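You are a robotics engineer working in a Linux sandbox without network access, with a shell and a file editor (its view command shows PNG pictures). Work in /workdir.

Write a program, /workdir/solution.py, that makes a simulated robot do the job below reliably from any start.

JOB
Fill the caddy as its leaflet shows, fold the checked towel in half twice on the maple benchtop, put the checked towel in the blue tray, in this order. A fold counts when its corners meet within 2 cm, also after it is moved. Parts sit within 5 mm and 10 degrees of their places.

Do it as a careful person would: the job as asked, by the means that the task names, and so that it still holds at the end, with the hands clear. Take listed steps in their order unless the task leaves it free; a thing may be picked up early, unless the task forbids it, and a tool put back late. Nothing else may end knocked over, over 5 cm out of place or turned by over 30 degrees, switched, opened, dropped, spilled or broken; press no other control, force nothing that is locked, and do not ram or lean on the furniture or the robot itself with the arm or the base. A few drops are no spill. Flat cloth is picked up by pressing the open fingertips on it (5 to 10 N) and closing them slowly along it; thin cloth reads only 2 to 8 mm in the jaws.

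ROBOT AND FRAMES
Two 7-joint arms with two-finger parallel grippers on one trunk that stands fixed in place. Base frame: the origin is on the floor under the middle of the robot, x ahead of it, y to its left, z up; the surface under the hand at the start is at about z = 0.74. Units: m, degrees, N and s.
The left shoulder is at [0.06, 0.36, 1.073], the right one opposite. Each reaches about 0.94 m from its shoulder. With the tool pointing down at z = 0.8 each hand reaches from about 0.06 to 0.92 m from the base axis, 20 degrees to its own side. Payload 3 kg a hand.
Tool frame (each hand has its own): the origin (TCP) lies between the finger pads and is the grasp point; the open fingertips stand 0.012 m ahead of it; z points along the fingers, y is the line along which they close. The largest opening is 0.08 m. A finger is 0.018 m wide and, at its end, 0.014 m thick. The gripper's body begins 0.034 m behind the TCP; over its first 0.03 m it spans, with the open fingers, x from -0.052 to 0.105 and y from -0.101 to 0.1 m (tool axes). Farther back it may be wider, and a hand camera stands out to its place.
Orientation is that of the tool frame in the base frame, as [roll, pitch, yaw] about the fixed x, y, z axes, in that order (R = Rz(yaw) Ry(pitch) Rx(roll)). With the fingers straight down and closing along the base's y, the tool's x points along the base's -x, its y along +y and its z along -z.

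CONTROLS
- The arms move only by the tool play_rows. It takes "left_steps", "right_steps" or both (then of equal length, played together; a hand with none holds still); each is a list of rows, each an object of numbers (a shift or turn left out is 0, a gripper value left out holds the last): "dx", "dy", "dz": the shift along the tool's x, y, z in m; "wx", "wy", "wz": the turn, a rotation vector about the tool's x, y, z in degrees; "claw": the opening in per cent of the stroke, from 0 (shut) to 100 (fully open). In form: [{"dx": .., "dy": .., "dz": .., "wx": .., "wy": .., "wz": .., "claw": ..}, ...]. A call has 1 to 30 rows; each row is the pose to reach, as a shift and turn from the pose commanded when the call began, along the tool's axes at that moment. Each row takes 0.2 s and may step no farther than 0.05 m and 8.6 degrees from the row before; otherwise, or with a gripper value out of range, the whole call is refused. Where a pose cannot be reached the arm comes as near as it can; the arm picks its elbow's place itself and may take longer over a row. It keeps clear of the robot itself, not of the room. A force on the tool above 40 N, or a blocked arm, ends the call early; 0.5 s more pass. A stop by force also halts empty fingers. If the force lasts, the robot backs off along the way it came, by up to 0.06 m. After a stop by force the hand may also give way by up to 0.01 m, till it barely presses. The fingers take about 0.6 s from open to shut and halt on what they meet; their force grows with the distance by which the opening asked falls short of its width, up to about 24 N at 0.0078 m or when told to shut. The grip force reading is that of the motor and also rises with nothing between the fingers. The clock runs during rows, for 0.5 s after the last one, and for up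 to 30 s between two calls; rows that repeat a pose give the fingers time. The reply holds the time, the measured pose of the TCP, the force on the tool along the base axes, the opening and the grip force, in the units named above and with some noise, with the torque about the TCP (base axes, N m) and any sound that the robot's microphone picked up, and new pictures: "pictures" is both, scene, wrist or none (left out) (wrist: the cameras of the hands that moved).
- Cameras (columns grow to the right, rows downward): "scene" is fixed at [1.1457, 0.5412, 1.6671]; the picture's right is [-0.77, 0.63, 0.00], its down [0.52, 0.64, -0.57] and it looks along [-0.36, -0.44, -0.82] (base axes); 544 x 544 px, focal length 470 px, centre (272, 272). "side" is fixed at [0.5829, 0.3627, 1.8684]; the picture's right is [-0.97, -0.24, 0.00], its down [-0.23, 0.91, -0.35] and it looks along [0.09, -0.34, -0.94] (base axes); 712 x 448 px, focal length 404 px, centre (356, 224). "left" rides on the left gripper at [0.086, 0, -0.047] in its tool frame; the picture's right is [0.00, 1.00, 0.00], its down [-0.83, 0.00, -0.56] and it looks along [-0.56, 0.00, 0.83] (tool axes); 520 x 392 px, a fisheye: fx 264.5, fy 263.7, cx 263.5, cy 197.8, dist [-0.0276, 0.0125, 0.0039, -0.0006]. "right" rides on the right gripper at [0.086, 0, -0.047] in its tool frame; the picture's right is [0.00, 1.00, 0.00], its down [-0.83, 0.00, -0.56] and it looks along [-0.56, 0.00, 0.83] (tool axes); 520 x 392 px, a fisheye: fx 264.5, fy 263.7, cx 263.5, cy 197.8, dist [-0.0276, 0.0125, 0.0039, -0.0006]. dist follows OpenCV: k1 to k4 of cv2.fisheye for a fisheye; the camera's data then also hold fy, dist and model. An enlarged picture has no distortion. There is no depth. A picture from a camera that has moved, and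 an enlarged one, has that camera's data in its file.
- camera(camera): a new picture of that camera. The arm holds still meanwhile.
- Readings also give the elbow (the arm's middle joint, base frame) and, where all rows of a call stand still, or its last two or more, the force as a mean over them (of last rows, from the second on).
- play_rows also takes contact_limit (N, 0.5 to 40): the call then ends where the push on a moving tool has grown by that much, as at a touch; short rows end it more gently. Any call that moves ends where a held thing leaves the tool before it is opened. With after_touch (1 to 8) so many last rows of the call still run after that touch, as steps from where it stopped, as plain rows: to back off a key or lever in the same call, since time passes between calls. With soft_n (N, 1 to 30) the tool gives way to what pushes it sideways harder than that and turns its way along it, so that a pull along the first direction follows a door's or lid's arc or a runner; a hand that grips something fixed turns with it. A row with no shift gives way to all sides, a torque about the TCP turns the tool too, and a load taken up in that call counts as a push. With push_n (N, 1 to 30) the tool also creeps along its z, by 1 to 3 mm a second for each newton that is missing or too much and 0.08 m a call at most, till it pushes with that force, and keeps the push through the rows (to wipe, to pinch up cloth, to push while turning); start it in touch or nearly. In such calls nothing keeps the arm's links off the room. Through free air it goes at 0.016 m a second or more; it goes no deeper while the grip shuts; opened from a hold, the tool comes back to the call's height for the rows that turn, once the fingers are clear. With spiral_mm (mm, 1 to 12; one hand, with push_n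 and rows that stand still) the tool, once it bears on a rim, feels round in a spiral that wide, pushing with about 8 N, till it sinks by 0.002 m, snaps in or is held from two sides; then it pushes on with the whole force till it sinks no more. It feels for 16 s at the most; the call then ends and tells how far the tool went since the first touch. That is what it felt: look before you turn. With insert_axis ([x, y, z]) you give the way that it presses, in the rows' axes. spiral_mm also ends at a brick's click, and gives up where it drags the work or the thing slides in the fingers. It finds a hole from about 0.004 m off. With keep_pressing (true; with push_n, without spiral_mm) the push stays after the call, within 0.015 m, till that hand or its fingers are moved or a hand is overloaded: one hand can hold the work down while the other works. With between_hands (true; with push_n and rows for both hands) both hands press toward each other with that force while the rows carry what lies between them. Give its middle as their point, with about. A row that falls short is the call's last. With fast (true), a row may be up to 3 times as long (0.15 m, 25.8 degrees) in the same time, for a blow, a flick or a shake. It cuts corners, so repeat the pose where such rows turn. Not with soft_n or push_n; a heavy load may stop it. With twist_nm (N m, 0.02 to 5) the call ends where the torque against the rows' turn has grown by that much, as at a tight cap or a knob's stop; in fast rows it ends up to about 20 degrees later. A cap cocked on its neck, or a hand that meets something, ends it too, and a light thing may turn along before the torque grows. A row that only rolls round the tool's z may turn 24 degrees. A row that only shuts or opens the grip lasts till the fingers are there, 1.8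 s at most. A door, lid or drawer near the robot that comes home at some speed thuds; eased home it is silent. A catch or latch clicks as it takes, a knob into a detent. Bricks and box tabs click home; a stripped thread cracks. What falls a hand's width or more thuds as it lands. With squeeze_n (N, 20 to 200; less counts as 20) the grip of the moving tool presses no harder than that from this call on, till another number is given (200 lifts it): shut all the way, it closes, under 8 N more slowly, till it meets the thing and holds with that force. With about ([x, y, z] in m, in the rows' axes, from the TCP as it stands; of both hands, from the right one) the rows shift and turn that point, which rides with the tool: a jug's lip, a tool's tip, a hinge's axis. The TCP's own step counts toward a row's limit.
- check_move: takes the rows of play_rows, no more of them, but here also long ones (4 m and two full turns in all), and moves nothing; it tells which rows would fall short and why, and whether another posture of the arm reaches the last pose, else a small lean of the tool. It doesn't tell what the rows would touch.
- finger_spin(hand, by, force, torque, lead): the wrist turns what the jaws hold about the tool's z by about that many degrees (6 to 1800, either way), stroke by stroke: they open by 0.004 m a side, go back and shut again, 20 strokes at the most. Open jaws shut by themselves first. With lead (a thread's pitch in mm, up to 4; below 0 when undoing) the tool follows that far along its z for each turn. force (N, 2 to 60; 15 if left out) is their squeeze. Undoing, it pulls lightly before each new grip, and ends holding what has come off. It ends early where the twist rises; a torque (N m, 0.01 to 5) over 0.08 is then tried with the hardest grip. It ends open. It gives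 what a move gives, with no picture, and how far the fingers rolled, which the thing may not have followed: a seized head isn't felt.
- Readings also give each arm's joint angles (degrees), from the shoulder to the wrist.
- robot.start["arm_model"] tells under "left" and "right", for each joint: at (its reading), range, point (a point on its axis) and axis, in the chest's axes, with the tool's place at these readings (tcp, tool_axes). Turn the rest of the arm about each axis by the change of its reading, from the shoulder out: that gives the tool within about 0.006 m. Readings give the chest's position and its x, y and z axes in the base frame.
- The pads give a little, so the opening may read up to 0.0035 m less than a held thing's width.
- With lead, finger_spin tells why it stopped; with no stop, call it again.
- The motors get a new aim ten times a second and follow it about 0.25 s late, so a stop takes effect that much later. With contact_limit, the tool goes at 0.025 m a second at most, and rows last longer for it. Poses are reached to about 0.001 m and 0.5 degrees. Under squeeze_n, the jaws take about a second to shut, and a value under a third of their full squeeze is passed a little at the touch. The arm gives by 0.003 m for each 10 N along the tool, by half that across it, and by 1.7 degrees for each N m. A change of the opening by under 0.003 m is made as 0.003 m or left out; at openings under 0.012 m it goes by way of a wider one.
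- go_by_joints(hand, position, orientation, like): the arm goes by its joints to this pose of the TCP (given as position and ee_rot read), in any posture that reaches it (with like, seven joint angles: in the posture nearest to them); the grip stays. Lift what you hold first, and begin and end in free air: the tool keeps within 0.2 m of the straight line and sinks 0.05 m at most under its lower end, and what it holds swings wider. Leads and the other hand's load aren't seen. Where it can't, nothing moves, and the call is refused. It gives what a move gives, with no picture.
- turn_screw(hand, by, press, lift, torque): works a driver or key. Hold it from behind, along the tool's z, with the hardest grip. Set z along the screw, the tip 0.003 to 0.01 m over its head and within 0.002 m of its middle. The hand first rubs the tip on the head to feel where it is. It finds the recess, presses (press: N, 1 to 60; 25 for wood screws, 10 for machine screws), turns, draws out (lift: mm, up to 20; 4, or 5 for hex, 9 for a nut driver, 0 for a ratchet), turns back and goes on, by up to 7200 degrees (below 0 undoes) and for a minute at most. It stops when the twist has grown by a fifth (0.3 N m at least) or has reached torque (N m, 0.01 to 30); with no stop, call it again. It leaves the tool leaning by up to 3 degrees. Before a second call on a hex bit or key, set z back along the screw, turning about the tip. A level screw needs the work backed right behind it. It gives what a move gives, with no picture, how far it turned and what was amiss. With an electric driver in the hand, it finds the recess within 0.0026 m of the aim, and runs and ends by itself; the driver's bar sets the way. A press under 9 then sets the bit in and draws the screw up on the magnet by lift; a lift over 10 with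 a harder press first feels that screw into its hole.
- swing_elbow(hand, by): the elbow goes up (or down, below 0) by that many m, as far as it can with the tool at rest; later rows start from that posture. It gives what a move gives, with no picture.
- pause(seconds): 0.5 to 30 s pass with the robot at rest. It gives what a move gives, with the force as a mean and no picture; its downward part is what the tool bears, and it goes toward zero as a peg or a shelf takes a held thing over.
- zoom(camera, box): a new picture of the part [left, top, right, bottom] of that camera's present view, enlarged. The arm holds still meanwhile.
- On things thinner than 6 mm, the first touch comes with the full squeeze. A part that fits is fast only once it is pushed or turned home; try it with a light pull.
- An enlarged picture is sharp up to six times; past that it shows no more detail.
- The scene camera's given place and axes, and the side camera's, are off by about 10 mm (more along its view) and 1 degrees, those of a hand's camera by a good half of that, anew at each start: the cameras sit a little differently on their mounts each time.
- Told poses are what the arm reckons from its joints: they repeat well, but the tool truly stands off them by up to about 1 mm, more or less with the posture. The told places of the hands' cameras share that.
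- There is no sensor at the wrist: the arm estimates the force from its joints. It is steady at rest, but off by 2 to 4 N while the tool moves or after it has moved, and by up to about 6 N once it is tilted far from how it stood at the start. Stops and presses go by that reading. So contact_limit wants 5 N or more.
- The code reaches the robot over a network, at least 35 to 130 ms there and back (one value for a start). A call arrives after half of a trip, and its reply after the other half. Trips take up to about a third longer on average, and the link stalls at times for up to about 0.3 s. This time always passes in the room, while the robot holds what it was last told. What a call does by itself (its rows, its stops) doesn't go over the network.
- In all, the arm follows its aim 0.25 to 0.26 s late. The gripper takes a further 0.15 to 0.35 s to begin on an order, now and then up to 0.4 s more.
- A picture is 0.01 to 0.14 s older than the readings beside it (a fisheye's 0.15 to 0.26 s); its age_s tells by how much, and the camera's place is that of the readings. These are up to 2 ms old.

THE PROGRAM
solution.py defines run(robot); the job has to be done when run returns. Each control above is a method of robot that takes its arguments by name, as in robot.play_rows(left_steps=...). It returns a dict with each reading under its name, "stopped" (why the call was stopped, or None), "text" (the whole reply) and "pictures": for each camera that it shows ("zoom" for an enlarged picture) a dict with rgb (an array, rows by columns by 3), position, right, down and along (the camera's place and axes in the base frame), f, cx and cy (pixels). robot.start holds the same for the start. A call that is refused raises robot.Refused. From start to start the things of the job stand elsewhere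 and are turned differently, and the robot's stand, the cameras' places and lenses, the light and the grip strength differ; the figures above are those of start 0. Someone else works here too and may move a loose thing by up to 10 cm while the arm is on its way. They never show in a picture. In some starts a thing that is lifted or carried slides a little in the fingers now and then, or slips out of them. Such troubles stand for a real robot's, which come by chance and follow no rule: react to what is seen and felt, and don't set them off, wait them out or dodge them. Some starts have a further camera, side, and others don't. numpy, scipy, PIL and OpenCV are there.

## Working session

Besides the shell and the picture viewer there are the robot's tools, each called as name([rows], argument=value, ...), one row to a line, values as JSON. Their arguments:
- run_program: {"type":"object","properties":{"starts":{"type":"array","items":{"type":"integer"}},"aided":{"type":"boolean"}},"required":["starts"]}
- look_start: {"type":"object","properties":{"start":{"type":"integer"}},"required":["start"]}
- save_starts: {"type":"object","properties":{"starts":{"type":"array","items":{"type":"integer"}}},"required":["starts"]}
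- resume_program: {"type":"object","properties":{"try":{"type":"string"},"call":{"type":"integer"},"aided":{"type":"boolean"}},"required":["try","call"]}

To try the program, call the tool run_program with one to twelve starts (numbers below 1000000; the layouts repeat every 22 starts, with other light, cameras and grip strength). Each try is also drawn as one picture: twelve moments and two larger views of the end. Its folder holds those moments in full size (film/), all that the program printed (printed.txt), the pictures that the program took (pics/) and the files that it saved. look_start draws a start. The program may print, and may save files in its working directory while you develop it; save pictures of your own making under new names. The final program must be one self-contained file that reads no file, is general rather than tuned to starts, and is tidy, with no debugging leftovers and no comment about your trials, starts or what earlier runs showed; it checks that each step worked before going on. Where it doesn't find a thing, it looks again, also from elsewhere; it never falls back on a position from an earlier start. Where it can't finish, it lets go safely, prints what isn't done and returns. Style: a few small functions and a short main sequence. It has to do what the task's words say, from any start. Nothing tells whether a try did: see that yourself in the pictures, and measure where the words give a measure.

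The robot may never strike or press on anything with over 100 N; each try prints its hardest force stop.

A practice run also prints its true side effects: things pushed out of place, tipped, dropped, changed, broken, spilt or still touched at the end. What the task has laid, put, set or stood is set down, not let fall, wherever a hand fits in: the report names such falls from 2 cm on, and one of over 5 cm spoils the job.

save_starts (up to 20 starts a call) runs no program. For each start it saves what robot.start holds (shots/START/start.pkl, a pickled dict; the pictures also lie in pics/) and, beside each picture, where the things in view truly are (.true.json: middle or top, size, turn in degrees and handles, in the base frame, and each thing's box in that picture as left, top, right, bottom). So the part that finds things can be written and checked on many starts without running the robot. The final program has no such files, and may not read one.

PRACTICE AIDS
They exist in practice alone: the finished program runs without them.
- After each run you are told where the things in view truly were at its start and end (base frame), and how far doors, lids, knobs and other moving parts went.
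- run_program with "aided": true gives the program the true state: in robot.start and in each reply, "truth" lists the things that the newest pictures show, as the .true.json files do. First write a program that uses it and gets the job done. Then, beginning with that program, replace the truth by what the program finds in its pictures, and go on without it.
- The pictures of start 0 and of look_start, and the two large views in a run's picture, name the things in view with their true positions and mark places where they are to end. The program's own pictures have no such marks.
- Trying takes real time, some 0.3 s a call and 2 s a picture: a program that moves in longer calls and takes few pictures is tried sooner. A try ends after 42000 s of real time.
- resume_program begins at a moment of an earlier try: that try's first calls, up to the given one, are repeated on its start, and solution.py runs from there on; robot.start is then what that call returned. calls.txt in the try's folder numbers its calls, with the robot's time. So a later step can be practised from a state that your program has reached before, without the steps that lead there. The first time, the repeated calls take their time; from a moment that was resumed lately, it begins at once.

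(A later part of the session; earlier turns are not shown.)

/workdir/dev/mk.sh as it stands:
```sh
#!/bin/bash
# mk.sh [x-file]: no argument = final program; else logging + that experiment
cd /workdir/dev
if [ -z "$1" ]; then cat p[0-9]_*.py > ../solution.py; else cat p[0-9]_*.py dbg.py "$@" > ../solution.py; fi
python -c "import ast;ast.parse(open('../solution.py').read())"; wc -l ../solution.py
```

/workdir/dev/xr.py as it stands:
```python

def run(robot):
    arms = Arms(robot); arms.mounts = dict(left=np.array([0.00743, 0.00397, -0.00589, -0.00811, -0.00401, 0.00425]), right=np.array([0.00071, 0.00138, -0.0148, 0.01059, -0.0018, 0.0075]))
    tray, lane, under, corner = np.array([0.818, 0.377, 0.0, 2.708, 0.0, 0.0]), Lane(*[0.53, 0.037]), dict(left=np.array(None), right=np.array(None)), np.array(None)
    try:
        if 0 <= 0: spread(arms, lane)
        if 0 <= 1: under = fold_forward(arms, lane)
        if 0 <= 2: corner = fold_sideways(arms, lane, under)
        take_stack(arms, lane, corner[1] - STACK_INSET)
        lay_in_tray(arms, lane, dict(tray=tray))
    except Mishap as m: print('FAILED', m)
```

```bash
cd /workdir/dev; cat p4_towel.py p5_main.py
```

```text
# The towel. Before each fold its near hem hangs a little over the bench's edge, so that the jaws can take it by its faces.

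CHECK, HALF_WIDTH, DIAGONAL = 0.0392, 0.157, 30
MARGINS = {"free": 0.035, "other": 0.023}  # from each short hem to the first red stripe
OVERHANG, JAWS_OUT, INSET, STACK_INSET = 0.021, 0.015, 0.016, 0.025
TRAY_AREA, TOWEL_VIEW = (0.5, 1.05, 0.1, 0.7), [0.62, 0.08, 1.02, 0, -8, 0]
ELBOW_OUT = [-40, 60, 58, 140, -145, 65, 35]
Lane = namedtuple("Lane", "edge middle")


def find_tray(arms, spots):
    for y in (0.39, 0.3, 0.48):
        views = arms.overlook("left", y)
        calibrate(spots, "tray", views, TRAY_AREA)
        if fit(SHAPES["tray"], spots["tray"], views).quality > 0.5:
            return arms.park("left")
    raise Mishap("the tray was not seen")


def free_lane(arms, spots):
    """The bench's front edge, and the middle of the room between the caddy and the tray."""
    arms.move({"right": [TOWEL_VIEW]}, hold=2)
    grid = field(0.45, 0.65, -0.2, 0.3, 0.001)
    wood = (np.abs(arms.look("right").chart(grid, 0)[..., 2]) < 0.09).mean(1)
    right, left = (placed(np.vstack(SHAPES[name].lines), spots[name])[:, 1] for name in ("caddy", "tray"))
    return Lane(grid[np.argmax(wood > wood.max() / 2), 0, 0], np.clip((right.max() + left.min()) / 2, 0.01, 0.08))


def towel(view, lane, height=0.002):
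    """The points of the bench that the towel covers, and the redness of each."""
    grid = field(lane.edge + 0.005, 1.05, -0.3, 0.65, 0.001)
    _, redness, blueness = np.moveaxis(view.chart(grid, height), -1, 0)
    checks = (redness > 0.3) & (np.abs(blueness - 0.2) < 0.15)
    expect(checks.sum() > 150, "the towel was not seen")
    alike = np.abs(blueness - np.median(blueness[checks]) - 0.015) < 0.09
    cloth = cv2.morphologyEx(alike.astype(np.uint8), cv2.MORPH_OPEN, np.ones((5, 5)))
    patches = cv2.connectedComponents(cloth * cv2.dilate(cloth * (redness > 0.05), np.ones((75, 75))))[1]
    chosen = patches == np.bincount(patches[checks], cloth[checks]).argmax()
    return grid[chosen], redness[chosen]


def outermost(view, lane, direction, height=0.002):
    points = towel(view, lane, height)[0]
    return points[np.argmax(points @ turn(direction)[:, 0])]


def front_corner(view, lane, side, hem, overhang=OVERHANG, height=0.002):
    """Where a drooping corner would lie if it were flat, told by a stripe that is followed from the towel's middle."""
    points, redness = towel(view, lane, height)
    near = points[:, 0] < lane.edge + 0.005 + 2 * CHECK
    x, out, redness = points[near, 0], side * points[near, 1], redness[near]
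    rows = np.unique(x)
    expect(len(rows) > 70, "the towel does not reach the bench's edge")
    border = np.polyfit(rows, [out[x == row].max() - 0.003 for row in rows], 1)
    waves, end = (redness - redness.mean()) * np.exp(2j * np.pi * x / CHECK), lane.edge - overhang
    for inset in np.arange(3, -0.5, -0.5):
        strip = np.abs((np.polyval(border, x) - out) / CHECK - inset - 0.5) < 0.5
        end += wrap(np.angle(waves[strip].sum()) * CHECK / (2 * np.pi) - MARGINS[hem] - end, CHECK) * (strip.sum() > 2000)
    return np.array([end, side * np.polyval(border, end)])


def bearing(vector):
    return np.degrees(np.arctan2(vector[1], vector[0]))


def pinching(hand, place, yaw):
    """The most upright pose in which the hand reaches that place on the bench with both fingertips level."""
    poses = np.array([[*place, BENCH + 0.013, yaw, pitch, 0] for pitch in sorted(range(-40, 41, 2), key=abs)])
    return poses[np.argmax(np.minimum(spare_reach(hand, poses), 0.006))]


def facing(hand, x, y, z, tilt, skew=0, heading=0):
    """A pose for holding a hem: camera outward, fingers a little splayed, tilted about a line that may be skewed."""
    yaw = heading - SIDE[hand] * (90 + skew)
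    turned = rotation([0, 0, 0, yaw, 0, -SIDE[hand] * tilt]) * Rotation.from_euler("y", 9 + skew, degrees=True)
    return np.r_[x, y, z, wrap(turned.as_euler("ZYX", degrees=True) - [180 + yaw, 0, 180]) + [yaw, 0, 0]]


def level(x, y, z, spin=0):
    return np.array([x, y, z, 90, spin, 90])


def draw(arms, routes, step=0.02, hold=0):
    """Moves hands that hold the towel."""
    arms.move(routes, step=step, hold=hold)
    expect(all(arms.width(hand) > 0.0007 for hand in routes), "the towel has slipped out")


def draw_hem(arms, origins, stations, **options):
    """Moves both hands through stations of forward shift, height and tilt."""
    draw(arms, {hand: [facing(hand, x + ahead, y, BENCH + height, tilt) for ahead, height, tilt in stations]
                for hand, (x, y) in origins.items()}, **options)


def pinch(arms, hand, pose, opening, slide):
    """Presses the open fingertips on the cloth and shuts them slowly along it. Tells whether they hold it."""
    arms.move({hand: [raised(pose, 0.012)]}, step=0.03, opening=opening)
    arms.move({hand: [raised(pose, -0.008)]}, step=0.004, contact_limit=5)
    rows = [{"claw": opening / 0.0008 * (1 - shut), "dy": -slide * shut} for shut in np.clip(np.arange(-2, 14) / 10, 0, 1).tolist()]
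    arms.call("play_rows", push_n=7, **{hand + "_steps": rows})
    arms.move({hand: [raised(arms.pose(hand), 0.006)]}, hold=2)
    return arms.width(hand) > 0.0007


def pinch_corner(arms, hand, lane, viewpoint, direction, grip, opening, slide=0, height=0.002):
    """Pinches the corner that points in the direction, at the pose which grip gives for it and the first view."""
    for attempt in range(4):
        arms.move({hand: [at_height(arms.pose(hand), viewpoint[2]), viewpoint]}, opening=opening, hold=2)
        view = arms.look(hand)
        corner = outermost(view, lane, direction, height)
        arms.move({hand: [raised(grip(corner, view), 0.08)]}, hold=2)
        nearer = outermost(arms.look(hand), lane, direction, height)
        if np.linalg.norm(nearer - corner) < 0.015 and pinch(arms, hand, grip(nearer, view), opening, slide):
            return nearer
    raise Mishap("the towel could not be pinched")


def lay_tail(arms, lane, origins, hem):
    """Hangs the towel in front of the bench and drags it on until its tail overhangs just enough. Gives the tail's corners."""
    shifts, afresh = np.array([0.305, 0.305]), True
    for _ in range(9):
        if afresh:
            draw_hem(arms, origins, [(-0.04, 0.39, 0), (-0.04, 0.19, 0), (0.09, 0.16, 0)], step=0.03)
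        draw_hem(arms, {hand: np.add(origins[hand], [shift, 0]) for hand, shift in zip(SIDE, shifts)},
                 [(-0.057, 0.11, 10), (0, 0.075, 20), (0, 0.075, 20), (-0.067, 0.13, 10), (-0.142, 0.16, 0)], hold=2)
        tail = {hand: front_corner(arms.look(hand), lane, side, hem, OVERHANG + 0.008 * afresh) for hand, side in SIDE.items()}
        excess = np.array([lane.edge - OVERHANG - tail[hand][0] for hand in SIDE])
        afresh = excess.min() < -0.009
        if afresh:
            shifts += excess - 0.006
        elif excess.max() > 0.004:
            shifts += 1.3 * excess - 0.4 * excess[::-1] - 0.002
        elif tail["left"][1] - tail["right"][1] > 2 * HALF_WIDTH - 0.012:
            return tail
        else:
            shifts, afresh = shifts - 0.004, True
    raise Mishap("the towel does not lie straight")


def spread(arms, lane):
    """Lifts the towel by its side edges, close to its free hem, and drags it flat over the bench's edge."""
    from_side, from_hem, opening = 0.013, 0.052, 0.05

    def near_grip(corner, view):
        heading = bearing(outermost(view, lane, 72) - corner)
        return pinching("right", corner + turn(heading) @ [from_side, -from_hem], heading)

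    def far_grip(corner, view):
        heading = bearing(corner - arms.pose("right")[:2]) - 7
        return pinching("left", corner + turn(heading) @ [-from_side, -from_hem], heading - 180)

    pinch_corner(arms, "right", lane, TOWEL_VIEW, 135, near_grip, opening)
    draw(arms, {"right": [raised(arms.pose("right"), 0.015), [lane.edge + 0.068, 0.147, BENCH + 0.035, 3, 0, -22]]}, step=0.015)
    pinch_corner(arms, "left", lane, [0.8, 0.24, 0.98, -160, -20, 0], 65, far_grip, opening)
    half = HALF_WIDTH - from_side - 0.004
    draw(arms, {hand: [raised(arms.pose(hand), 0.035)] + [
        [*turn(angle) @ [0, side * half] + [lane.edge + ahead, y], BENCH + height, angle - 90 * side, 0, 0]
        for ahead, y, height, angle in ((0.155, 0.11, 0.16, -60), (0.13, 0.07, 0.31, -30), (0.07, lane.middle, 0.4, 0))]
        for hand, side in SIDE.items()})
    origin = lane.edge - from_hem - opening / 2 + 0.016
    lay_tail(arms, lane, {hand: [origin, lane.middle + side * half] for hand, side in SIDE.items()}, "other")
    origins = {hand: arms.pose(hand)[:2] for hand in SIDE}
    draw_hem(arms, origins, [(0.075, 0.13, 10), (0.13, 0.075, 20), (0.14, 0.04, 20)])
    arms.grip(SIDE, 0.04)
    arms.move({hand: [raised(arms.pose(hand), 0.06)] for hand in SIDE}, step=0.012)
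    arms.move({hand: [facing(hand, lane.edge + 0.07, lane.middle + side * 0.14, BENCH + 0.18, 0)] for hand, side in SIDE.items()})


def see_corner(arms, hand, lane, y, hem, height=0.002):
    arms.swing(hand, facing(hand, lane.edge - 0.05, y, BENCH + 0.11, 50), ELBOW_OUT)
    return front_corner(arms.look(hand), lane, SIDE[hand], hem, height=height)


def enclose_hem(arms, lane, places, opening):
    """Brings the jaws to the faces of the overhanging hem."""
    for stations, step in (([(-0.055, 0.02, 75), (-0.025, 0.005, 80)], 0.04), ([(0, 0.003, 80)], 0.01)):
        arms.move({hand: [facing(hand, lane.edge - JAWS_OUT + ahead, y, BENCH + height, tilt) for ahead, height, tilt in stations]
                   for hand, y in places.items()}, step=step, opening=0.045)
    arms.grip(places, opening)


def fold_forward(arms, lane):
    """The first fold: the near corners are lifted, and come down on the far ones. Gives the lower layer's corners."""
    held = {hand: see_corner(arms, hand, lane, lane.middle + side * 0.14, "other") for hand, side in SIDE.items()}
    leads = {hand: lane.edge - JAWS_OUT - held[hand][0] for hand in SIDE}
    expect(min(leads.values()) > -0.005, "the towel does not hang far enough over the edge")
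    places = {hand: held[hand][1] - side * INSET for hand, side in SIDE.items()}
    enclose_hem(arms, lane, places, 0)
    origins = {hand: [lane.edge - leads[hand], places[hand]] for hand in SIDE}
    draw_hem(arms, origins, [(0, 0.06, 60), (0.02, 0.21, 20)], step=0.03)
    tail = lay_tail(arms, lane, origins, "free")
    shift = np.mean([tail[hand][1] - held[hand][1] for hand in SIDE]) + 0.006
    goals = {hand: [tail[hand][0] + leads[hand] + 0.007 - 0.0035 * side, places[hand] + shift] for hand, side in SIDE.items()}
    draw_hem(arms, goals, [(0.105, 0.15, 25), (0.045, 0.1, 50)], step=0.015)
    draw_hem(arms, goals, [(0.012, 0.055, 65), (0, 0.025, 72)], step=0.009)
    arms.grip(SIDE, 0.012)
    arms.move({hand: [arms.pose(hand) + [-0.04, 0, 0.005, 0, 0, 0]] for hand in SIDE}, step=0.008)
    return tail


def turn_over(start, end):
    """A hand's way over a fold. It ends with a low pull that draws the upper layer taut."""
    share = np.linspace(0, 1, 25)[1:, None]
    landing = end - [0, 0.012, 0, 0, 0, 0]
    way = start + (landing - start) * share
    radius = (landing[1] - start[1]) / 2
    way[:, 1:3] = np.c_[start[1] + radius * (1 - np.cos(np.pi * share)), way[:, 2:3] + 0.9 * radius * np.sin(np.pi * share)]
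    return [*way, (landing + end) / 2, end]


def fold_sideways(arms, lane, under):
    """The second fold: the right pair of corners is turned over onto the left pair, while the left hand leads the crease."""
    upper = {hand: see_corner(arms, hand, lane, under[hand][1] - side * INSET, "other", 0.005) for hand, side in SIDE.items()}
    expect(all(np.linalg.norm(upper[hand] - under[hand]) < 0.018 for hand in SIDE), "the first fold is askew")
    left, right = ((upper[hand] + under[hand]) / 2 for hand in SIDE)
    start = level(lane.edge - JAWS_OUT, right[1] + INSET, BENCH + 0.004)
    end = level(start[0] + left[0] - right[0] - 0.001, left[1] - INSET + 0.003, BENCH + 0.024, -180)
    arms.move({"right": [start + [-0.045, 0, 0.006, 0, 0, 0]]}, opening=0.04)
    arms.move({"right": [start]}, step=0.01)
    arms.grip(["right"], 0)
    corner = pinch_corner(arms, "left", lane, [lane.edge + 0.14, start[1] + 0.05, 0.93, -180, 0, 0], -45,
                          lambda corner, view: np.r_[corner + [-0.012, 0.002], BENCH + 0.016, -180, 0, 5], 0.04, 0.02, 0.008)
    crease = arms.pose("left")
    across = np.array([crease[0] + end[0] - start[0], 2 * (corner[1] + HALF_WIDTH) - crease[1], BENCH + 0.033, -180, 0, -10])
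    draw(arms, {"right": turn_over(raised(start, 0.004), end), "left": turn_over(crease, across)}, step=0.04)
    arms.grip(["left"], 0.04)
    arms.move({"left": [across + [0, 0.01, 0.004, 0, 0, 20], across + [0, 0.055, 0.008, 0, 0, 20], [lane.edge + 0.09, end[1] + 0.04, 0.92, -180, 0, 0]]}, step=0.015)
    arms.grip(["right"], 0.012)
    arms.move({"right": [end - [0.04, 0, 0, 0, 0, 0]]}, step=0.008)
    arms.move({"right": [level(lane.edge - 0.07, 0.1, 0.85, -150), level(0.48, -0.25, 0.95)]})
    arms.park("right")
    top = see_corner(arms, "left", lane, left[1] - STACK_INSET, "free", 0.009)
    expect(np.linalg.norm(top - left) < 0.022, "the second fold is askew")
    return top


def take_stack(arms, lane, y):
    """Lifts all four layers by their corner, along their diagonal, so that they hang flat.

    The corner is first bent up in loose jaws, as it will be when it is let go, so that the layers end flush."""
    enclose_hem(arms, lane, {"left": y}, 0.012)
    arms.move({"left": [facing("left", lane.edge - 0.012, y + 0.002, BENCH + 0.011, 55, DIAGONAL),
                        facing("left", lane.edge - 0.007, y + 0.001, BENCH + 0.018, 30, DIAGONAL)]})
    arms.grip(["left"], 0)
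    draw(arms, {"left": [facing("left", *turn(-DIAGONAL) @ [ahead, 0] + [lane.edge, y], BENCH + height, tilt, DIAGONAL)
                         for ahead, height, tilt in ((0.02, 0.07, 25), (0.08, 0.17, 20), (0.15, 0.28, 10))]})


def over_tray(tray, ahead, height, tilt, skew=DIAGONAL):
    """A pose over the diagonal that the towel will have in the tray, told from the place of its held corner."""
    heading = wrap(tray[3], 180)
    place = turn(-DIAGONAL) @ [ahead, 0] + [-0.072, HALF_WIDTH / 2 - STACK_INSET]
    return facing("left", *tray[:2] + turn(heading) @ place, BENCH + height, tilt, skew, heading)


def tray_stays(arms, spots):
    """Looks at the tray again, and tells whether it is where it was."""
    before = spots["tray"]
    return locate(spots, "tray", [arms.look("left")], TRAY_AREA) and np.hypot(*(spots["tray"] - before)[:2]) < 0.015


def lay_in_tray(arms, lane, spots):
    """Lays the hanging towel down in the tray, its lowest corner first."""
    stations = [(0.165, 0.25, 35), (0.165, 0.2, 35), (0.1, 0.14, 25), (0.035, 0.07, 25, 15), (0, 0.028, 25, 0)]
    for attempt in range(5):
        draw(arms, {"left": [over_tray(spots["tray"], 0.11, 0.27 + 0.015 * attempt, 22)]}, step=0.03, hold=3)
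        if tray_stays(arms, spots):
            way = [over_tray(spots["tray"], *station) for station in stations]
            draw(arms, {"left": way[:-1]}, step=0.013, hold=1)
            if tray_stays(arms, spots):
                break
            draw(arms, {"left": way[::-1][2:]})
    else:
        raise Mishap("the tray was not seen")
    draw(arms, {"left": way[-1:]}, step=0.013)
    arms.grip(["left"], 0.03)
    arms.move({"left": [over_tray(spots["tray"], -0.02, 0.06, 25, 0), over_tray(spots["tray"], 0.03, 0.24, 5, 0)]}, step=0.012, hold=2)
    cloth = (towel(arms.look("left"), lane, 0.012)[0] - spots["tray"][:2]) @ turn(spots["tray"][3])
    expect((np.abs(cloth) < [0.137, 0.117]).all(1).mean() > 0.95, "the towel does not lie within the tray")




def stand_down(arms):
    """Sets down on the bench what the hands still hold, and takes them away."""
    holding = [hand for hand in SIDE if 0.0007 < arms.width(hand) < 0.01]
    for hand in SIDE:
        arms.move({hand: [at_height(arms.pose(hand), max(arms.pose(hand)[2], BENCH + 0.12))]})
    if holding:
        arms.move({hand: [facing(hand, 0.7, arms.pose(hand)[1], z, 0) for z in (BENCH + 0.2, BENCH + 0.04)] for hand in holding})
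        arms.grip(holding, 0.04)
        arms.move({hand: [raised(arms.pose(hand), 0.15)] for hand in holding})
    for hand in SIDE:
        arms.park(hand)


def run(robot):
    arms, spots = Arms(robot), {}
    undone = ["fill the caddy", "fold the towel twice", "put the towel in the tray"]
    try:
        for hand in SIDE:
            arms.park(hand)
        fill_caddy(arms, spots)
        undone.pop(0)
        find_tray(arms, spots)
        lane = free_lane(arms, spots)
        spread(arms, lane)
        under = fold_forward(arms, lane)
        corner = fold_sideways(arms, lane, under)
        undone.pop(0)
        take_stack(arms, lane, corner[1] - STACK_INSET)
        lay_in_tray(arms, lane, spots)
        arms.park("left")
    except Mishap as mishap:
        print(f"Stopped: {mishap}. Not done: {', '.join(undone)}.")
        try:
            stand_down(arms)
        except Mishap:
            arms.grip(SIDE, 0.04)
```

```bash
cd /workdir/dev; cat dbg.py; cat x6.py; cat sum2.sh; cat top.py; cat res.py; ls ../runs | tail -15; nproc
```

```text
# ---------------- development logging ----------------
import pickle, time, functools
np.set_printoptions(precision=3, suppress=True, linewidth=200)
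LOG, TRUTH, T0 = [], {}, time.time()
NAMES={'mustard pot':'wholegrain mustard pot','cayenne tin':'cayenne tin','cornstarch shaker':'cornstarch shaker','salt shaker':'small salt shaker','tablespoon':'tablespoon scoop','teaspoon':'teaspoon scoop','caddy':'seasoning caddy','tray':'blue tray'}
NOTE = open('note.txt', 'w')
def note(*a):
    print(*a, file=NOTE, flush=True)
_call = Arms.call
def _logged(self, control, **k):
    import sys
    r = _call(self, control, **k)
    self.n = getattr(self, 'n', 0) + 1
    global ARMS; ARMS = self
    tr = r.get('truth') or []
    for t in (tr['things'] if isinstance(tr, dict) else tr): TRUTH[t['name']] = t
    who = []; f = sys._getframe(1)
    while f and len(who) < 6:
        if f.f_code.co_name not in ('wrapped', 'move', 'look', '<listcomp>', '<dictcomp>', '<genexpr>'): who.append(f.f_code.co_name)
        f = f.f_back
    if control == 'camera':
        h = k['camera']
        LOG.append(dict(n=self.n, tag=who[0], who=who, cam=h, view=r['pictures'][h], truth=dict(TRUTH), pos=self.reading[h+'_position'], rot=self.reading[h+'_ee_rot'], width=self.width(h), mount=self.mounts[h], reading={a: b for a, b in self.reading.items() if a not in ('pictures', 'truth', 'text')}))
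        note(self.n, 'look', len(LOG) - 1, h, who[:2])
        if who[0] in ('fold_sideways', 'lay_in_tray'): note('   seen', len(LOG) - 1, corners_now())
    elif r.get('stopped') or 'spiral_mm' in k or 'push_n' in k:
        note(self.n, r['t'], who[:2], (r.get('stopped') or '')[:110], r['text'][:400] if 'spiral_mm' in k else '')
    return r
Arms.call = _logged
def trace(name, show):
    inner = globals()[name]
    def wrapped(*a, **k):
        try: r = inner(*a, **k)
        except Mishap as m:
            note('   !!', name, m); raise
        note('  ', name, *show(r, *a)); return r
    globals()[name] = wrapped
def versus(name, s):
    t = TRUTH.get(NAMES[name])
    if not t or s is None: return ''
    c = placed(np.array([0, 0, t['size'][2] / 2]), s)
    return 'err', ((c - t['centre']) * 1000).round(1).tolist(), round(wrap(s[3] - t['yaw'], SHAPES[name].symmetry), 1), t['tilt']
_fit = fit
def fit(*a, **k):
    global LASTQ
    r = _fit(*a, **k); LASTQ = round(r.quality, 2); return r
trace('locate', lambda r, spots, name, views, *a: (name, r, spots.get(name), round(_fit(SHAPES[name], spots[name], views).quality, 2) if name in spots else '', *versus(name, spots.get(name))))
trace('confirm', lambda r, arms, name, spot: (name, LASTQ, ((r - spot)[:4] * [1000, 1000, 1000, 1]).round(1), *versus(name, r)))
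trace('plan_move', lambda r, spots, name: (name, gripping(spots[name], r.pick), gripping(r.goal, r.put)))
trace('lower', lambda r, arms, *a: (round(r * 1000, 1), arms.width('right')))
def logged_run(job):
    def run(robot):
        try: job(robot)
        finally:
            pickle.dump(LOG, open('data.pkl', 'wb')); print('real', round(time.time() - T0), 'sim', ARMS.reading['t'])
    return run
def corners_now():
    t = TRUTH.get('checked towel')
    if not t: return ''
    c = np.array(t['own_corners']); flat = c.copy()
    over = (c[:, 0] < 0.53) & (c[:, 2] < 0.741)
    flat[over, 0] = 0.53 - np.hypot(0.53 - c[over, 0], 0.741 - c[over, 2]); flat[over, 2] = 0.741
    return np.round(flat * 1000).astype(int).tolist()
def spread_now():
    c = np.array(TRUTH['checked towel']['own_corners']); d = lambda i, j: int(round(1000 * np.linalg.norm(c[i] - c[j])))
    return 'pairs', [d(0, 1), d(3, 2), d(0, 3), d(1, 2), d(0, 2), d(1, 3)], 'top', TRUTH['checked towel']['top_z']
if 'front_corner' in globals():
    trace('front_corner', lambda r, *a: ((r * 1000).round(1), corners_now()))
    trace('outermost', lambda r, *a: ((r * 1000).round(1), corners_now()))
    trace('free_lane', lambda r, *a: (np.array(r),))
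    trace('pinch', lambda r, arms, hand, pose, *a: (r, pose, arms.width(hand), arms.pose(hand)[2]))
    def snap(arms):
        r = arms.call('zoom', camera='scene', box=[110, 120, 470, 480])
        LOG.append(dict(n=arms.n, tag='snap', cam='scene', view={'rgb': cv2.resize(r['pictures']['zoom']['rgb'], (520, 392), interpolation=cv2.INTER_AREA)}))
        return len(LOG) - 1, corners_now()
    trace('draw', lambda r, arms, *a: (arms.reading['t'], arms.width('left'), arms.width('right'), *(snap(arms) if SNAP else ())))
SNAP = False
for _n in ('spread', 'fold_forward', 'fold_sideways', 'take_stack', 'lay_in_tray'):
    trace(_n, lambda r, arms, *a: (snap(arms)[0], 'call', arms.n, arms.reading['t'], *spread_now(), corners_now()) if TRUTH else ('call', arms.n))
trace('fill_caddy', lambda r, arms, spots: ('call', arms.n, arms.reading['t'], spots['caddy'], arms.mounts['right'].round(5).tolist()))
trace('find_tray', lambda r, arms, spots: ('call', arms.n, spots['tray'], LASTQ, arms.mounts['left'].round(5).tolist()))
run = logged_run(run)
#!/bin/bash
cd /workdir; for d in runs/$1_*; do echo "== $(basename $d) $(cat $d/printed.txt | tr '\n' ' ' | cut -c1-400)"; awk '/^   lower/{printf "%s ",$2} END{print ""}' $d/note.txt; grep -E '!!|False|spiral|left the tool' $d/note.txt | cut -c1-160; echo "tail looks: $(grep -c 'look.*left.*lay_tail' $d/note.txt)"; grep -E "^   (fold_forward|fold_sideways|lay_in_tray) " $d/note.txt | sed 's/pairs//' | cut -c4-170; done
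# top.py run:index[:z] ... -> view/m.png, rectified around the towel, 2 px/mm, ticks 20 mm (up = +x, left = +y)
exec(open('/workdir/dev/t12.py').read())
ims=[]
for a in sys.argv[1:]:
    r,i,*z=a.split(':'); (v,),D=views_of(r,[int(i)]); d=D[int(i)]; t=d['truth']['checked towel']; c=t['centre']; z=float(z[0]) if z else 0.006
    g=field(c[0]-0.13,c[0]+0.13,c[1]-0.11,c[1]+0.11,0.0005)[::-1,::-1]
    px=v.pixels(np.insert(g,2,BENCH+z,-1)).astype(np.float32); im=cv2.remap(np.ascontiguousarray(d['view']['rgb'][...,::-1]),px,None,cv2.INTER_CUBIC)
    im=np.clip(im*(170/np.percentile(im,90)),0,255).astype(np.uint8)
    im[::40,::4]=im[::4,::40]=(0,255,255); cv2.putText(im,a[:3]+a[9:],(4,14),0,0.5,(255,255,255),1); ims.append(im)
while len(ims)>4 and len(ims)%4: ims.append(ims[0]*0)
cv2.imwrite('view/m.png',np.vstack([np.hstack(ims[i:i+4]) for i in range(0,len(ims),4)]))
# res.py RUN STAGE [extra x-file]: harness that goes on from a stage (0 spread, 1 fold 1, 2 fold 2, 3 tray) of a logged run
import sys,re,subprocess
L=open(f'/workdir/runs/{sys.argv[1]}/note.txt').read().split('\n'); stage=int(sys.argv[2])
def at(key): return next((i for i,l in enumerate(L) if l.strip().startswith(key)),None)
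def vecs(l): return [[float(x) for x in v.replace(',',' ').split()] for v in re.findall(r'\[([^\[\]]*)\]',l)]
caddy,right=vecs(L[at('fill_caddy call')]); tray,left=vecs(L[at('find_tray call')]); lane=vecs(L[at('free_lane')])[0]
def fronts(key,n): return [[x/1000 for x in vecs(l)[0]] for l in L[:at(key)] if l.strip().startswith('front_corner')][-n:] if at(key) else [None]*n
u=fronts('fold_forward',2); c=fronts('fold_sideways',1)[0]
open('/workdir/dev/xr.py','w').write(f'''
def run(robot):
    arms = Arms(robot); arms.mounts = dict(left=np.array({left}), right=np.array({right}))
    tray, lane, under, corner = np.array({tray}), Lane(*{lane}), dict(left=np.array({u[0]}), right=np.array({u[1]})), np.array({c})
    try:
        if {stage} <= 0: spread(arms, lane)
        if {stage} <= 1: under = fold_forward(arms, lane)
        if {stage} <= 2: corner = fold_sideways(arms, lane, under)
        take_stack(arms, lane, corner[1] - STACK_INSET)
        lay_in_tray(arms, lane, dict(tray=tray))
    except Mishap as m: print('FAILED', m)
''')
subprocess.run(['/workdir/dev/mk.sh','xr.py',*sys.argv[3:],'x6.py'])
for l in L:
    if ' call ' in l: print(l[:40])
064_start120
065_start120
066_start114
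066_start131
066_start147
066_start151
067_start114
067_start131
067_start139
067_start147
067_start151
067_start3
068_start3
069_start3
070_start3
2
```

```bash
cd /workdir/dev; sed -i 's/0.0007 < arms.width(hand) < 0.01\]/0.0007 < arms.width(hand) < 0.0115]/' p5_main.py; ./mk.sh x6.py
```

```text
1026 ../solution.py
```

run_program(starts=[114,131,147,151,3,139,138,149], aided=true)

```text
start 114: the program ran to its end; ended at 269 s after 137 calls; force stops 0; side effects: none; picture: runs/071_start114/film.png
truly, at the start (base frame, m): seasoning caddy middle [0.836, -0.271, 0.753], turned -96.0 degrees; wholegrain mustard pot middle [0.702, -0.275, 0.778], turned -77.0 degrees; cayenne tin middle [0.716, -0.082, 0.779], turned -62.0 degrees; cornstarch shaker middle [0.694, -0.387, 0.783], turned -89.0 degrees; small salt shaker middle [0.63, -0.093, 0.774], turned -111.0 degrees; tablespoon scoop middle [0.604, -0.325, 0.75], turned -93.0 degrees; teaspoon scoop middle [0.629, -0.172, 0.748], turned -95.0 degrees; checked towel middle [0.767, 0.066, 0.745], its own corners [[0.588, 0.21, 0.744], [0.809, 0.107, 0.763], [0.916, -0.11, 0.741], [0.9, 0.207, 0.741]], 65% lying open; maple benchtop top [0.93, 0.0, 0.74], turned -90.0 degrees; linen tray top [0.745, 0.35, 0.744], turned -94.0 degrees; blue tray middle [0.745, 0.35, 0.75], turned -94.0 degrees
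truly, at the end (base frame, m): seasoning caddy middle [0.836, -0.271, 0.753], turned -96.0 degrees; wholegrain mustard pot middle [0.877, -0.185, 0.784], turned -93.0 degrees; cayenne tin middle [0.87, -0.249, 0.785], turned 84.0 degrees; cornstarch shaker middle [0.862, -0.311, 0.789], turned -85.0 degrees; small salt shaker middle [0.855, -0.375, 0.78], turned -107.0 degrees; tablespoon scoop middle [0.804, -0.203, 0.756], turned -94.0 degrees; teaspoon scoop middle [0.79, -0.329, 0.754], turned -96.0 degrees; checked towel middle [0.739, 0.082, 0.744], its own corners [[0.544, 0.185, 0.741], [0.789, 0.137, 0.746], [0.887, -0.108, 0.741], [0.836, 0.228, 0.741]], 60% lying open; maple benchtop top [0.93, 0.0, 0.74], turned -90.0 degrees; linen tray top [0.745, 0.35, 0.744], turned -94.0 degrees; blue tray middle [0.745, 0.35, 0.75], turned -94.0 degrees
Stopped: the left hand fell short. Not done: fold the towel twice, put the towel in the tray.
real 382 sim 269.0

start 131: the program ran to its end; ended at 459 s after 222 calls; force stops 0; side effects: none; picture: runs/071_start131/film.png
truly, at the start (base frame, m): seasoning caddy middle [0.855, -0.286, 0.753], turned -109.0 degrees; wholegrain mustard pot middle [0.699, -0.292, 0.778], turned -82.0 degrees; cayenne tin middle [0.721, -0.097, 0.779], turned -70.0 degrees; cornstarch shaker middle [0.67, -0.397, 0.783], turned -105.0 degrees; small salt shaker middle [0.631, -0.078, 0.774], turned -85.0 degrees; tablespoon scoop middle [0.594, -0.344, 0.75], turned -107.0 degrees; teaspoon scoop middle [0.64, -0.155, 0.748], turned -91.0 degrees; checked towel middle [0.767, 0.066, 0.745], its own corners [[0.588, 0.21, 0.744], [0.809, 0.107, 0.763], [0.916, -0.11, 0.741], [0.9, 0.207, 0.741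]], 65% lying open; maple benchtop top [0.93, 0.0, 0.74], turned -90.0 degrees; linen tray top [0.832, 0.353, 0.744], turned -80.0 degrees; blue tray middle [0.832, 0.353, 0.75], turned -80.0 degrees
truly, at the end (base frame, m): seasoning caddy middle [0.855, -0.286, 0.753], turned -109.0 degrees; wholegrain mustard pot middle [0.913, -0.21, 0.784], turned -81.0 degrees; cayenne tin middle [0.892, -0.271, 0.785], turned 72.0 degrees; cornstarch shaker middle [0.872, -0.33, 0.789], turned -103.0 degrees; small salt shaker middle [0.851, -0.389, 0.78], turned -83.0 degrees; tablespoon scoop middle [0.839, -0.212, 0.756], turned -108.0 degrees; teaspoon scoop middle [0.796, -0.332, 0.754], turned -108.0 degrees; checked towel middle [0.824, 0.355, 0.751], its own corners [[0.724, 0.415, 0.748], [0.746, 0.405, 0.75], [0.723, 0.412, 0.747], [0.729, 0.408, 0.745]], 26% lying open; maple benchtop top [0.93, 0.0, 0.74], turned -90.0 degrees; linen tray top [0.83, 0.353, 0.744], turned -80.0 degrees; blue tray middle [0.83, 0.353, 0.75], turned -80.0 degrees
Looking again: the mustard pot is not where it should be.
real 915 sim 459.2

start 147: the program ran to its end; ended at 451 s after 209 calls; force stops 0; side effects: none; picture: runs/071_start147/film.png
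truly, at the start (base frame, m): seasoning caddy middle [0.836, -0.264, 0.753], turned -86.0 degrees; wholegrain mustard pot middle [0.709, -0.299, 0.778], turned -79.0 degrees; cayenne tin middle [0.7, -0.066, 0.779], turned -85.0 degrees; cornstarch shaker middle [0.793, -0.467, 0.783], turned -64.0 degrees; small salt shaker middle [0.681, -0.205, 0.774], turned -93.0 degrees; tablespoon scoop middle [0.623, -0.301, 0.75], turned -79.0 degrees; teaspoon scoop middle [0.586, -0.069, 0.748], turned -112.0 degrees; checked towel middle [0.767, 0.066, 0.745], its own corners [[0.588, 0.21, 0.744], [0.809, 0.107, 0.763], [0.916, -0.11, 0.741], [0.9, 0.207, 0.741]], 65% lying open; maple benchtop top [0.93, 0.0, 0.74], turned -90.0 degrees; linen tray top [0.839, 0.357, 0.744], turned -95.0 degrees
truly, at the end (base frame, m): seasoning caddy middle [0.836, -0.264, 0.753], turned -86.0 degrees; wholegrain mustard pot middle [0.859, -0.171, 0.784], turned -74.0 degrees; cayenne tin middle [0.864, -0.236, 0.785], turned 94.0 degrees; cornstarch shaker middle [0.87, -0.298, 0.789], turned -69.0 degrees; small salt shaker middle [0.873, -0.36, 0.78], turned -85.0 degrees; tablespoon scoop middle [0.793, -0.204, 0.756], turned -85.0 degrees; teaspoon scoop middle [0.802, -0.329, 0.754], turned -85.0 degrees; checked towel middle [0.834, 0.359, 0.751], its own corners [[0.75, 0.44, 0.749], [0.754, 0.438, 0.748], [0.746, 0.434, 0.746], [0.751, 0.431, 0.745]], 26% lying open; maple benchtop top [0.93, 0.0, 0.74], turned -90.0 degrees; linen tray top [0.839, 0.357, 0.744], turned -95.0 degrees
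real 930 sim 450.9

start 151: the program ran to its end; ended at 338 s after 159 calls; force stops 0; side effects: none; picture: runs/071_start151/film.png
truly, at the start (base frame, m): seasoning caddy middle [0.85, -0.266, 0.753], turned -93.0 degrees; wholegrain mustard pot middle [0.712, -0.295, 0.778], turned -80.0 degrees; cayenne tin middle [0.715, -0.047, 0.779], turned -79.0 degrees; cornstarch shaker middle [0.774, -0.456, 0.783], turned -119.0 degrees; small salt shaker middle [0.722, -0.211, 0.774], turned -109.0 degrees; tablespoon scoop middle [0.595, -0.321, 0.75], turned -104.0 degrees; teaspoon scoop middle [0.583, -0.145, 0.748], turned -92.0 degrees; checked towel middle [0.767, 0.066, 0.745], its own corners [[0.588, 0.21, 0.744], [0.809, 0.107, 0.763], [0.916, -0.11, 0.741], [0.9, 0.207, 0.741]], 65% lying open; maple benchtop top [0.93, 0.0, 0.74], turned -90.0 degrees; linen tray top [0.731, 0.391, 0.744], turned -117.0 degrees; blue tray middle [0.731, 0.391, 0.75], turned -117.0 degrees
truly, at the end (base frame, m): seasoning caddy middle [0.85, -0.266, 0.753], turned -93.0 degrees; wholegrain mustard pot middle [0.885, -0.177, 0.784], turned -74.0 degrees; cayenne tin middle [0.882, -0.241, 0.785], turned 86.0 degrees; cornstarch shaker middle [0.876, -0.303, 0.789], turned -113.0 degrees; small salt shaker middle [0.874, -0.368, 0.78], turned -112.0 degrees; tablespoon scoop middle [0.814, -0.201, 0.756], turned -93.0 degrees; teaspoon scoop middle [0.807, -0.327, 0.754], turned -93.0 degrees; checked towel middle [0.651, 0.052, 0.74], its own corners [[0.689, -0.108, 0.741], [0.522, -0.1, 0.695], [0.514, 0.213, 0.701], [0.678, 0.191, 0.742]], 68% lying open; maple benchtop top [0.93, 0.0, 0.74], turned -90.0 degrees; linen tray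 top [0.731, 0.391, 0.744], turned -117.0 degrees; blue tray middle [0.731, 0.391, 0.75], turned -117.0 degrees
Stopped: the towel was not seen. Not done: fold the towel twice, put the towel in the tray.
real 670 sim 337.6

start 3: the program ran to its end; ended at 610 s after 293 calls; force stops 0; side effects: side towel is still touched; picture: runs/071_start3/film.png
truly, at the start (base frame, m): seasoning caddy middle [0.837, -0.319, 0.753], turned -80.0 degrees; wholegrain mustard pot middle [0.697, -0.28, 0.778], turned -114.0 degrees; cayenne tin middle [0.709, -0.11, 0.779], turned -46.0 degrees; cornstarch shaker middle [0.671, -0.402, 0.783], turned -80.0 degrees; small salt shaker middle [0.681, -0.201, 0.774], turned -84.0 degrees; tablespoon scoop middle [0.606, -0.319, 0.75], turned -92.0 degrees; teaspoon scoop middle [0.603, -0.184, 0.748], turned -118.0 degrees; checked towel middle [0.767, 0.066, 0.745], its own corners [[0.588, 0.21, 0.744], [0.809, 0.107, 0.763], [0.916, -0.11, 0.741], [0.9, 0.207, 0.741]], 65% lying open; maple benchtop top [0.93, 0.0, 0.74], turned -90.0 degrees; linen tray top [0.817, 0.377, 0.744], turned -87.0 degrees; blue tray middle [0.817, 0.377, 0.75], turned -87.0 degrees
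truly, at the end (base frame, m): seasoning caddy middle [0.833, -0.326, 0.753], turned -81.0 degrees; wholegrain mustard pot middle [0.85, -0.233, 0.784], turned -124.0 degrees; cayenne tin middle [0.86, -0.297, 0.785], turned 99.0 degrees; cornstarch shaker middle [0.867, -0.358, 0.789], turned 45.0 degrees; small salt shaker middle [0.879, -0.421, 0.78], turned -85.0 degrees; tablespoon scoop middle [0.785, -0.27, 0.756], turned -81.0 degrees; teaspoon scoop middle [0.804, -0.394, 0.754], turned -81.0 degrees; checked towel middle [0.589, -0.023, 0.755], its own corners [[0.57, -0.12, 0.878], [0.573, -0.109, 0.868], [0.504, 0.092, 0.688], [0.513, 0.083, 0.686]], 36% lying open; maple benchtop top [0.93, 0.0, 0.74], turned -90.0 degrees; linen tray top [0.817, 0.377, 0.744], turned -87.0 degrees
Looking again: stopped in row 3 (right hand): the held thing left the tool; the commanded pose is now the measured one.
Looking again: stopped in row 6 (right hand): the held thing left the tool; the commanded pose is now the measured one.
Looking again: stopped in row 16 (right hand): the held thing left the tool; the commanded pose is now the measured one.
Looking again: stopped in row 5 (right hand): the held thing left the tool; the commanded pose is now the measured one.
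Stopped: the left hand fell short. Not done: fold the towel twice, put the towel in the tray.
real 905 sim 609.7

start 139: the program ran to its end; ended at 438 s after 209 calls; force stops 0; side effects: none; picture: runs/071_start139/film.png
truly, at the start (base frame, m): seasoning caddy middle [0.837, -0.329, 0.753], turned -87.0 degrees; wholegrain mustard pot middle [0.716, -0.292, 0.778], turned -95.0 degrees; cayenne tin middle [0.696, -0.19, 0.779], turned -79.0 degrees; cornstarch shaker middle [0.683, -0.403, 0.783], turned -62.0 degrees; small salt shaker middle [0.812, -0.119, 0.774], turned -103.0 degrees; tablespoon scoop middle [0.609, -0.322, 0.75], turned -99.0 degrees; teaspoon scoop middle [0.662, -0.043, 0.748], turned -107.0 degrees; checked towel middle [0.767, 0.067, 0.745], its own corners [[0.588, 0.21, 0.744], [0.809, 0.107, 0.763], [0.916, -0.11, 0.741], [0.9, 0.208, 0.741]], 65% lying open; maple benchtop top [0.93, 0.0, 0.74], turned -90.0 degrees; linen tray top [0.757, 0.423, 0.744], turned -62.0 degrees; blue tray middle [0.757, 0.423, 0.75], turned -62.0 degrees
truly, at the end (base frame, m): seasoning caddy middle [0.837, -0.329, 0.753], turned -87.0 degrees; wholegrain mustard pot middle [0.861, -0.237, 0.784], turned -91.0 degrees; cayenne tin middle [0.866, -0.302, 0.785], turned 93.0 degrees; cornstarch shaker middle [0.87, -0.364, 0.789], turned -60.0 degrees; small salt shaker middle [0.871, -0.427, 0.78], turned -111.0 degrees; tablespoon scoop middle [0.795, -0.268, 0.756], turned -86.0 degrees; teaspoon scoop middle [0.8, -0.394, 0.754], turned -86.0 degrees; checked towel middle [0.748, 0.419, 0.749], its own corners [[0.63, 0.441, 0.749], [0.637, 0.441, 0.748], [0.63, 0.442, 0.747], [0.636, 0.44, 0.745]],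 27% lying open; maple benchtop top [0.93, 0.0, 0.74], turned -90.0 degrees; linen tray top [0.754, 0.421, 0.744], turned -62.0 degrees; blue tray middle [0.754, 0.421, 0.75], turned -62.0 degrees
real 952 sim 438.4

start 138: the program ran to its end; ended at 427 s after 208 calls; force stops 0; side effects: none; picture: runs/071_start138/film.png
truly, at the start (base frame, m): seasoning caddy middle [0.842, -0.295, 0.753], turned -103.0 degrees; wholegrain mustard pot middle [0.695, -0.273, 0.778], turned -75.0 degrees; cayenne tin middle [0.703, -0.063, 0.779], turned -89.0 degrees; cornstarch shaker middle [0.691, -0.364, 0.783], turned -98.0 degrees; small salt shaker middle [0.703, -0.202, 0.774], turned -89.0 degrees; tablespoon scoop middle [0.573, -0.29, 0.75], turned -96.0 degrees; teaspoon scoop middle [0.576, -0.104, 0.748], turned -90.0 degrees; checked towel middle [0.767, 0.067, 0.745], its own corners [[0.588, 0.21, 0.744], [0.809, 0.107, 0.763], [0.916, -0.11, 0.741], [0.9, 0.208, 0.741]], 65% lying open; maple benchtop top [0.93, 0.0, 0.74], turned -90.0 degrees; linen tray top [0.865, 0.401, 0.744], turned -75.0 degrees
truly, at the end (base frame, m): seasoning caddy middle [0.842, -0.295, 0.753], turned -103.0 degrees; wholegrain mustard pot middle [0.891, -0.214, 0.784], turned -98.0 degrees; cayenne tin middle [0.877, -0.277, 0.785], turned 77.0 degrees; cornstarch shaker middle [0.863, -0.338, 0.789], turned -102.0 degrees; small salt shaker middle [0.85, -0.398, 0.78], turned -92.0 degrees; tablespoon scoop middle [0.818, -0.224, 0.756], turned -102.0 degrees; teaspoon scoop middle [0.79, -0.348, 0.754], turned -102.0 degrees; checked towel middle [0.856, 0.398, 0.748], its own corners [[0.749, 0.456, 0.749], [0.757, 0.452, 0.748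], [0.757, 0.451, 0.746], [0.754, 0.443, 0.745]], 27% lying open; maple benchtop top [0.93, 0.0, 0.74], turned -90.0 degrees; linen tray top [0.865, 0.401, 0.744], turned -75.0 degrees
real 954 sim 427.2

start 149: the program ran to its end; ended at 434 s after 210 calls; force stops 0; side effects: none; picture: runs/071_start149/film.png
truly, at the start (base frame, m): seasoning caddy middle [0.849, -0.324, 0.753], turned -85.0 degrees; wholegrain mustard pot middle [0.707, -0.275, 0.778], turned -101.0 degrees; cayenne tin middle [0.68, -0.091, 0.779], turned -66.0 degrees; cornstarch shaker middle [0.708, -0.419, 0.783], turned -72.0 degrees; small salt shaker middle [0.735, -0.193, 0.774], turned -88.0 degrees; tablespoon scoop middle [0.601, -0.321, 0.75], turned -55.0 degrees; teaspoon scoop middle [0.601, -0.141, 0.748], turned -76.0 degrees; checked towel middle [0.767, 0.067, 0.745], its own corners [[0.588, 0.21, 0.744], [0.809, 0.107, 0.763], [0.916, -0.11, 0.741], [0.9, 0.208, 0.741]], 65% lying open; maple benchtop top [0.93, 0.0, 0.74], turned -90.0 degrees; linen tray top [0.842, 0.443, 0.744], turned -116.0 degrees
truly, at the end (base frame, m): seasoning caddy middle [0.849, -0.325, 0.753], turned -85.0 degrees; wholegrain mustard pot middle [0.872, -0.233, 0.784], turned -105.0 degrees; cayenne tin middle [0.876, -0.296, 0.785], turned 96.0 degrees; cornstarch shaker middle [0.883, -0.359, 0.789], turned -77.0 degrees; small salt shaker middle [0.887, -0.423, 0.78], turned -93.0 degrees; tablespoon scoop middle [0.805, -0.264, 0.756], turned -85.0 degrees; teaspoon scoop middle [0.815, -0.39, 0.754], turned -85.0 degrees; checked towel middle [0.835, 0.449, 0.75], its own corners [[0.787, 0.557, 0.749], [0.792, 0.553, 0.748], [0.787, 0.554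, 0.747], [0.786, 0.548, 0.745]], 27% lying open; maple benchtop top [0.93, 0.0, 0.74], turned -90.0 degrees; linen tray top [0.841, 0.444, 0.744], turned -116.0 degrees; blue tray middle [0.841, 0.444, 0.75], turned -116.0 degrees
real 928 sim 434.2
```

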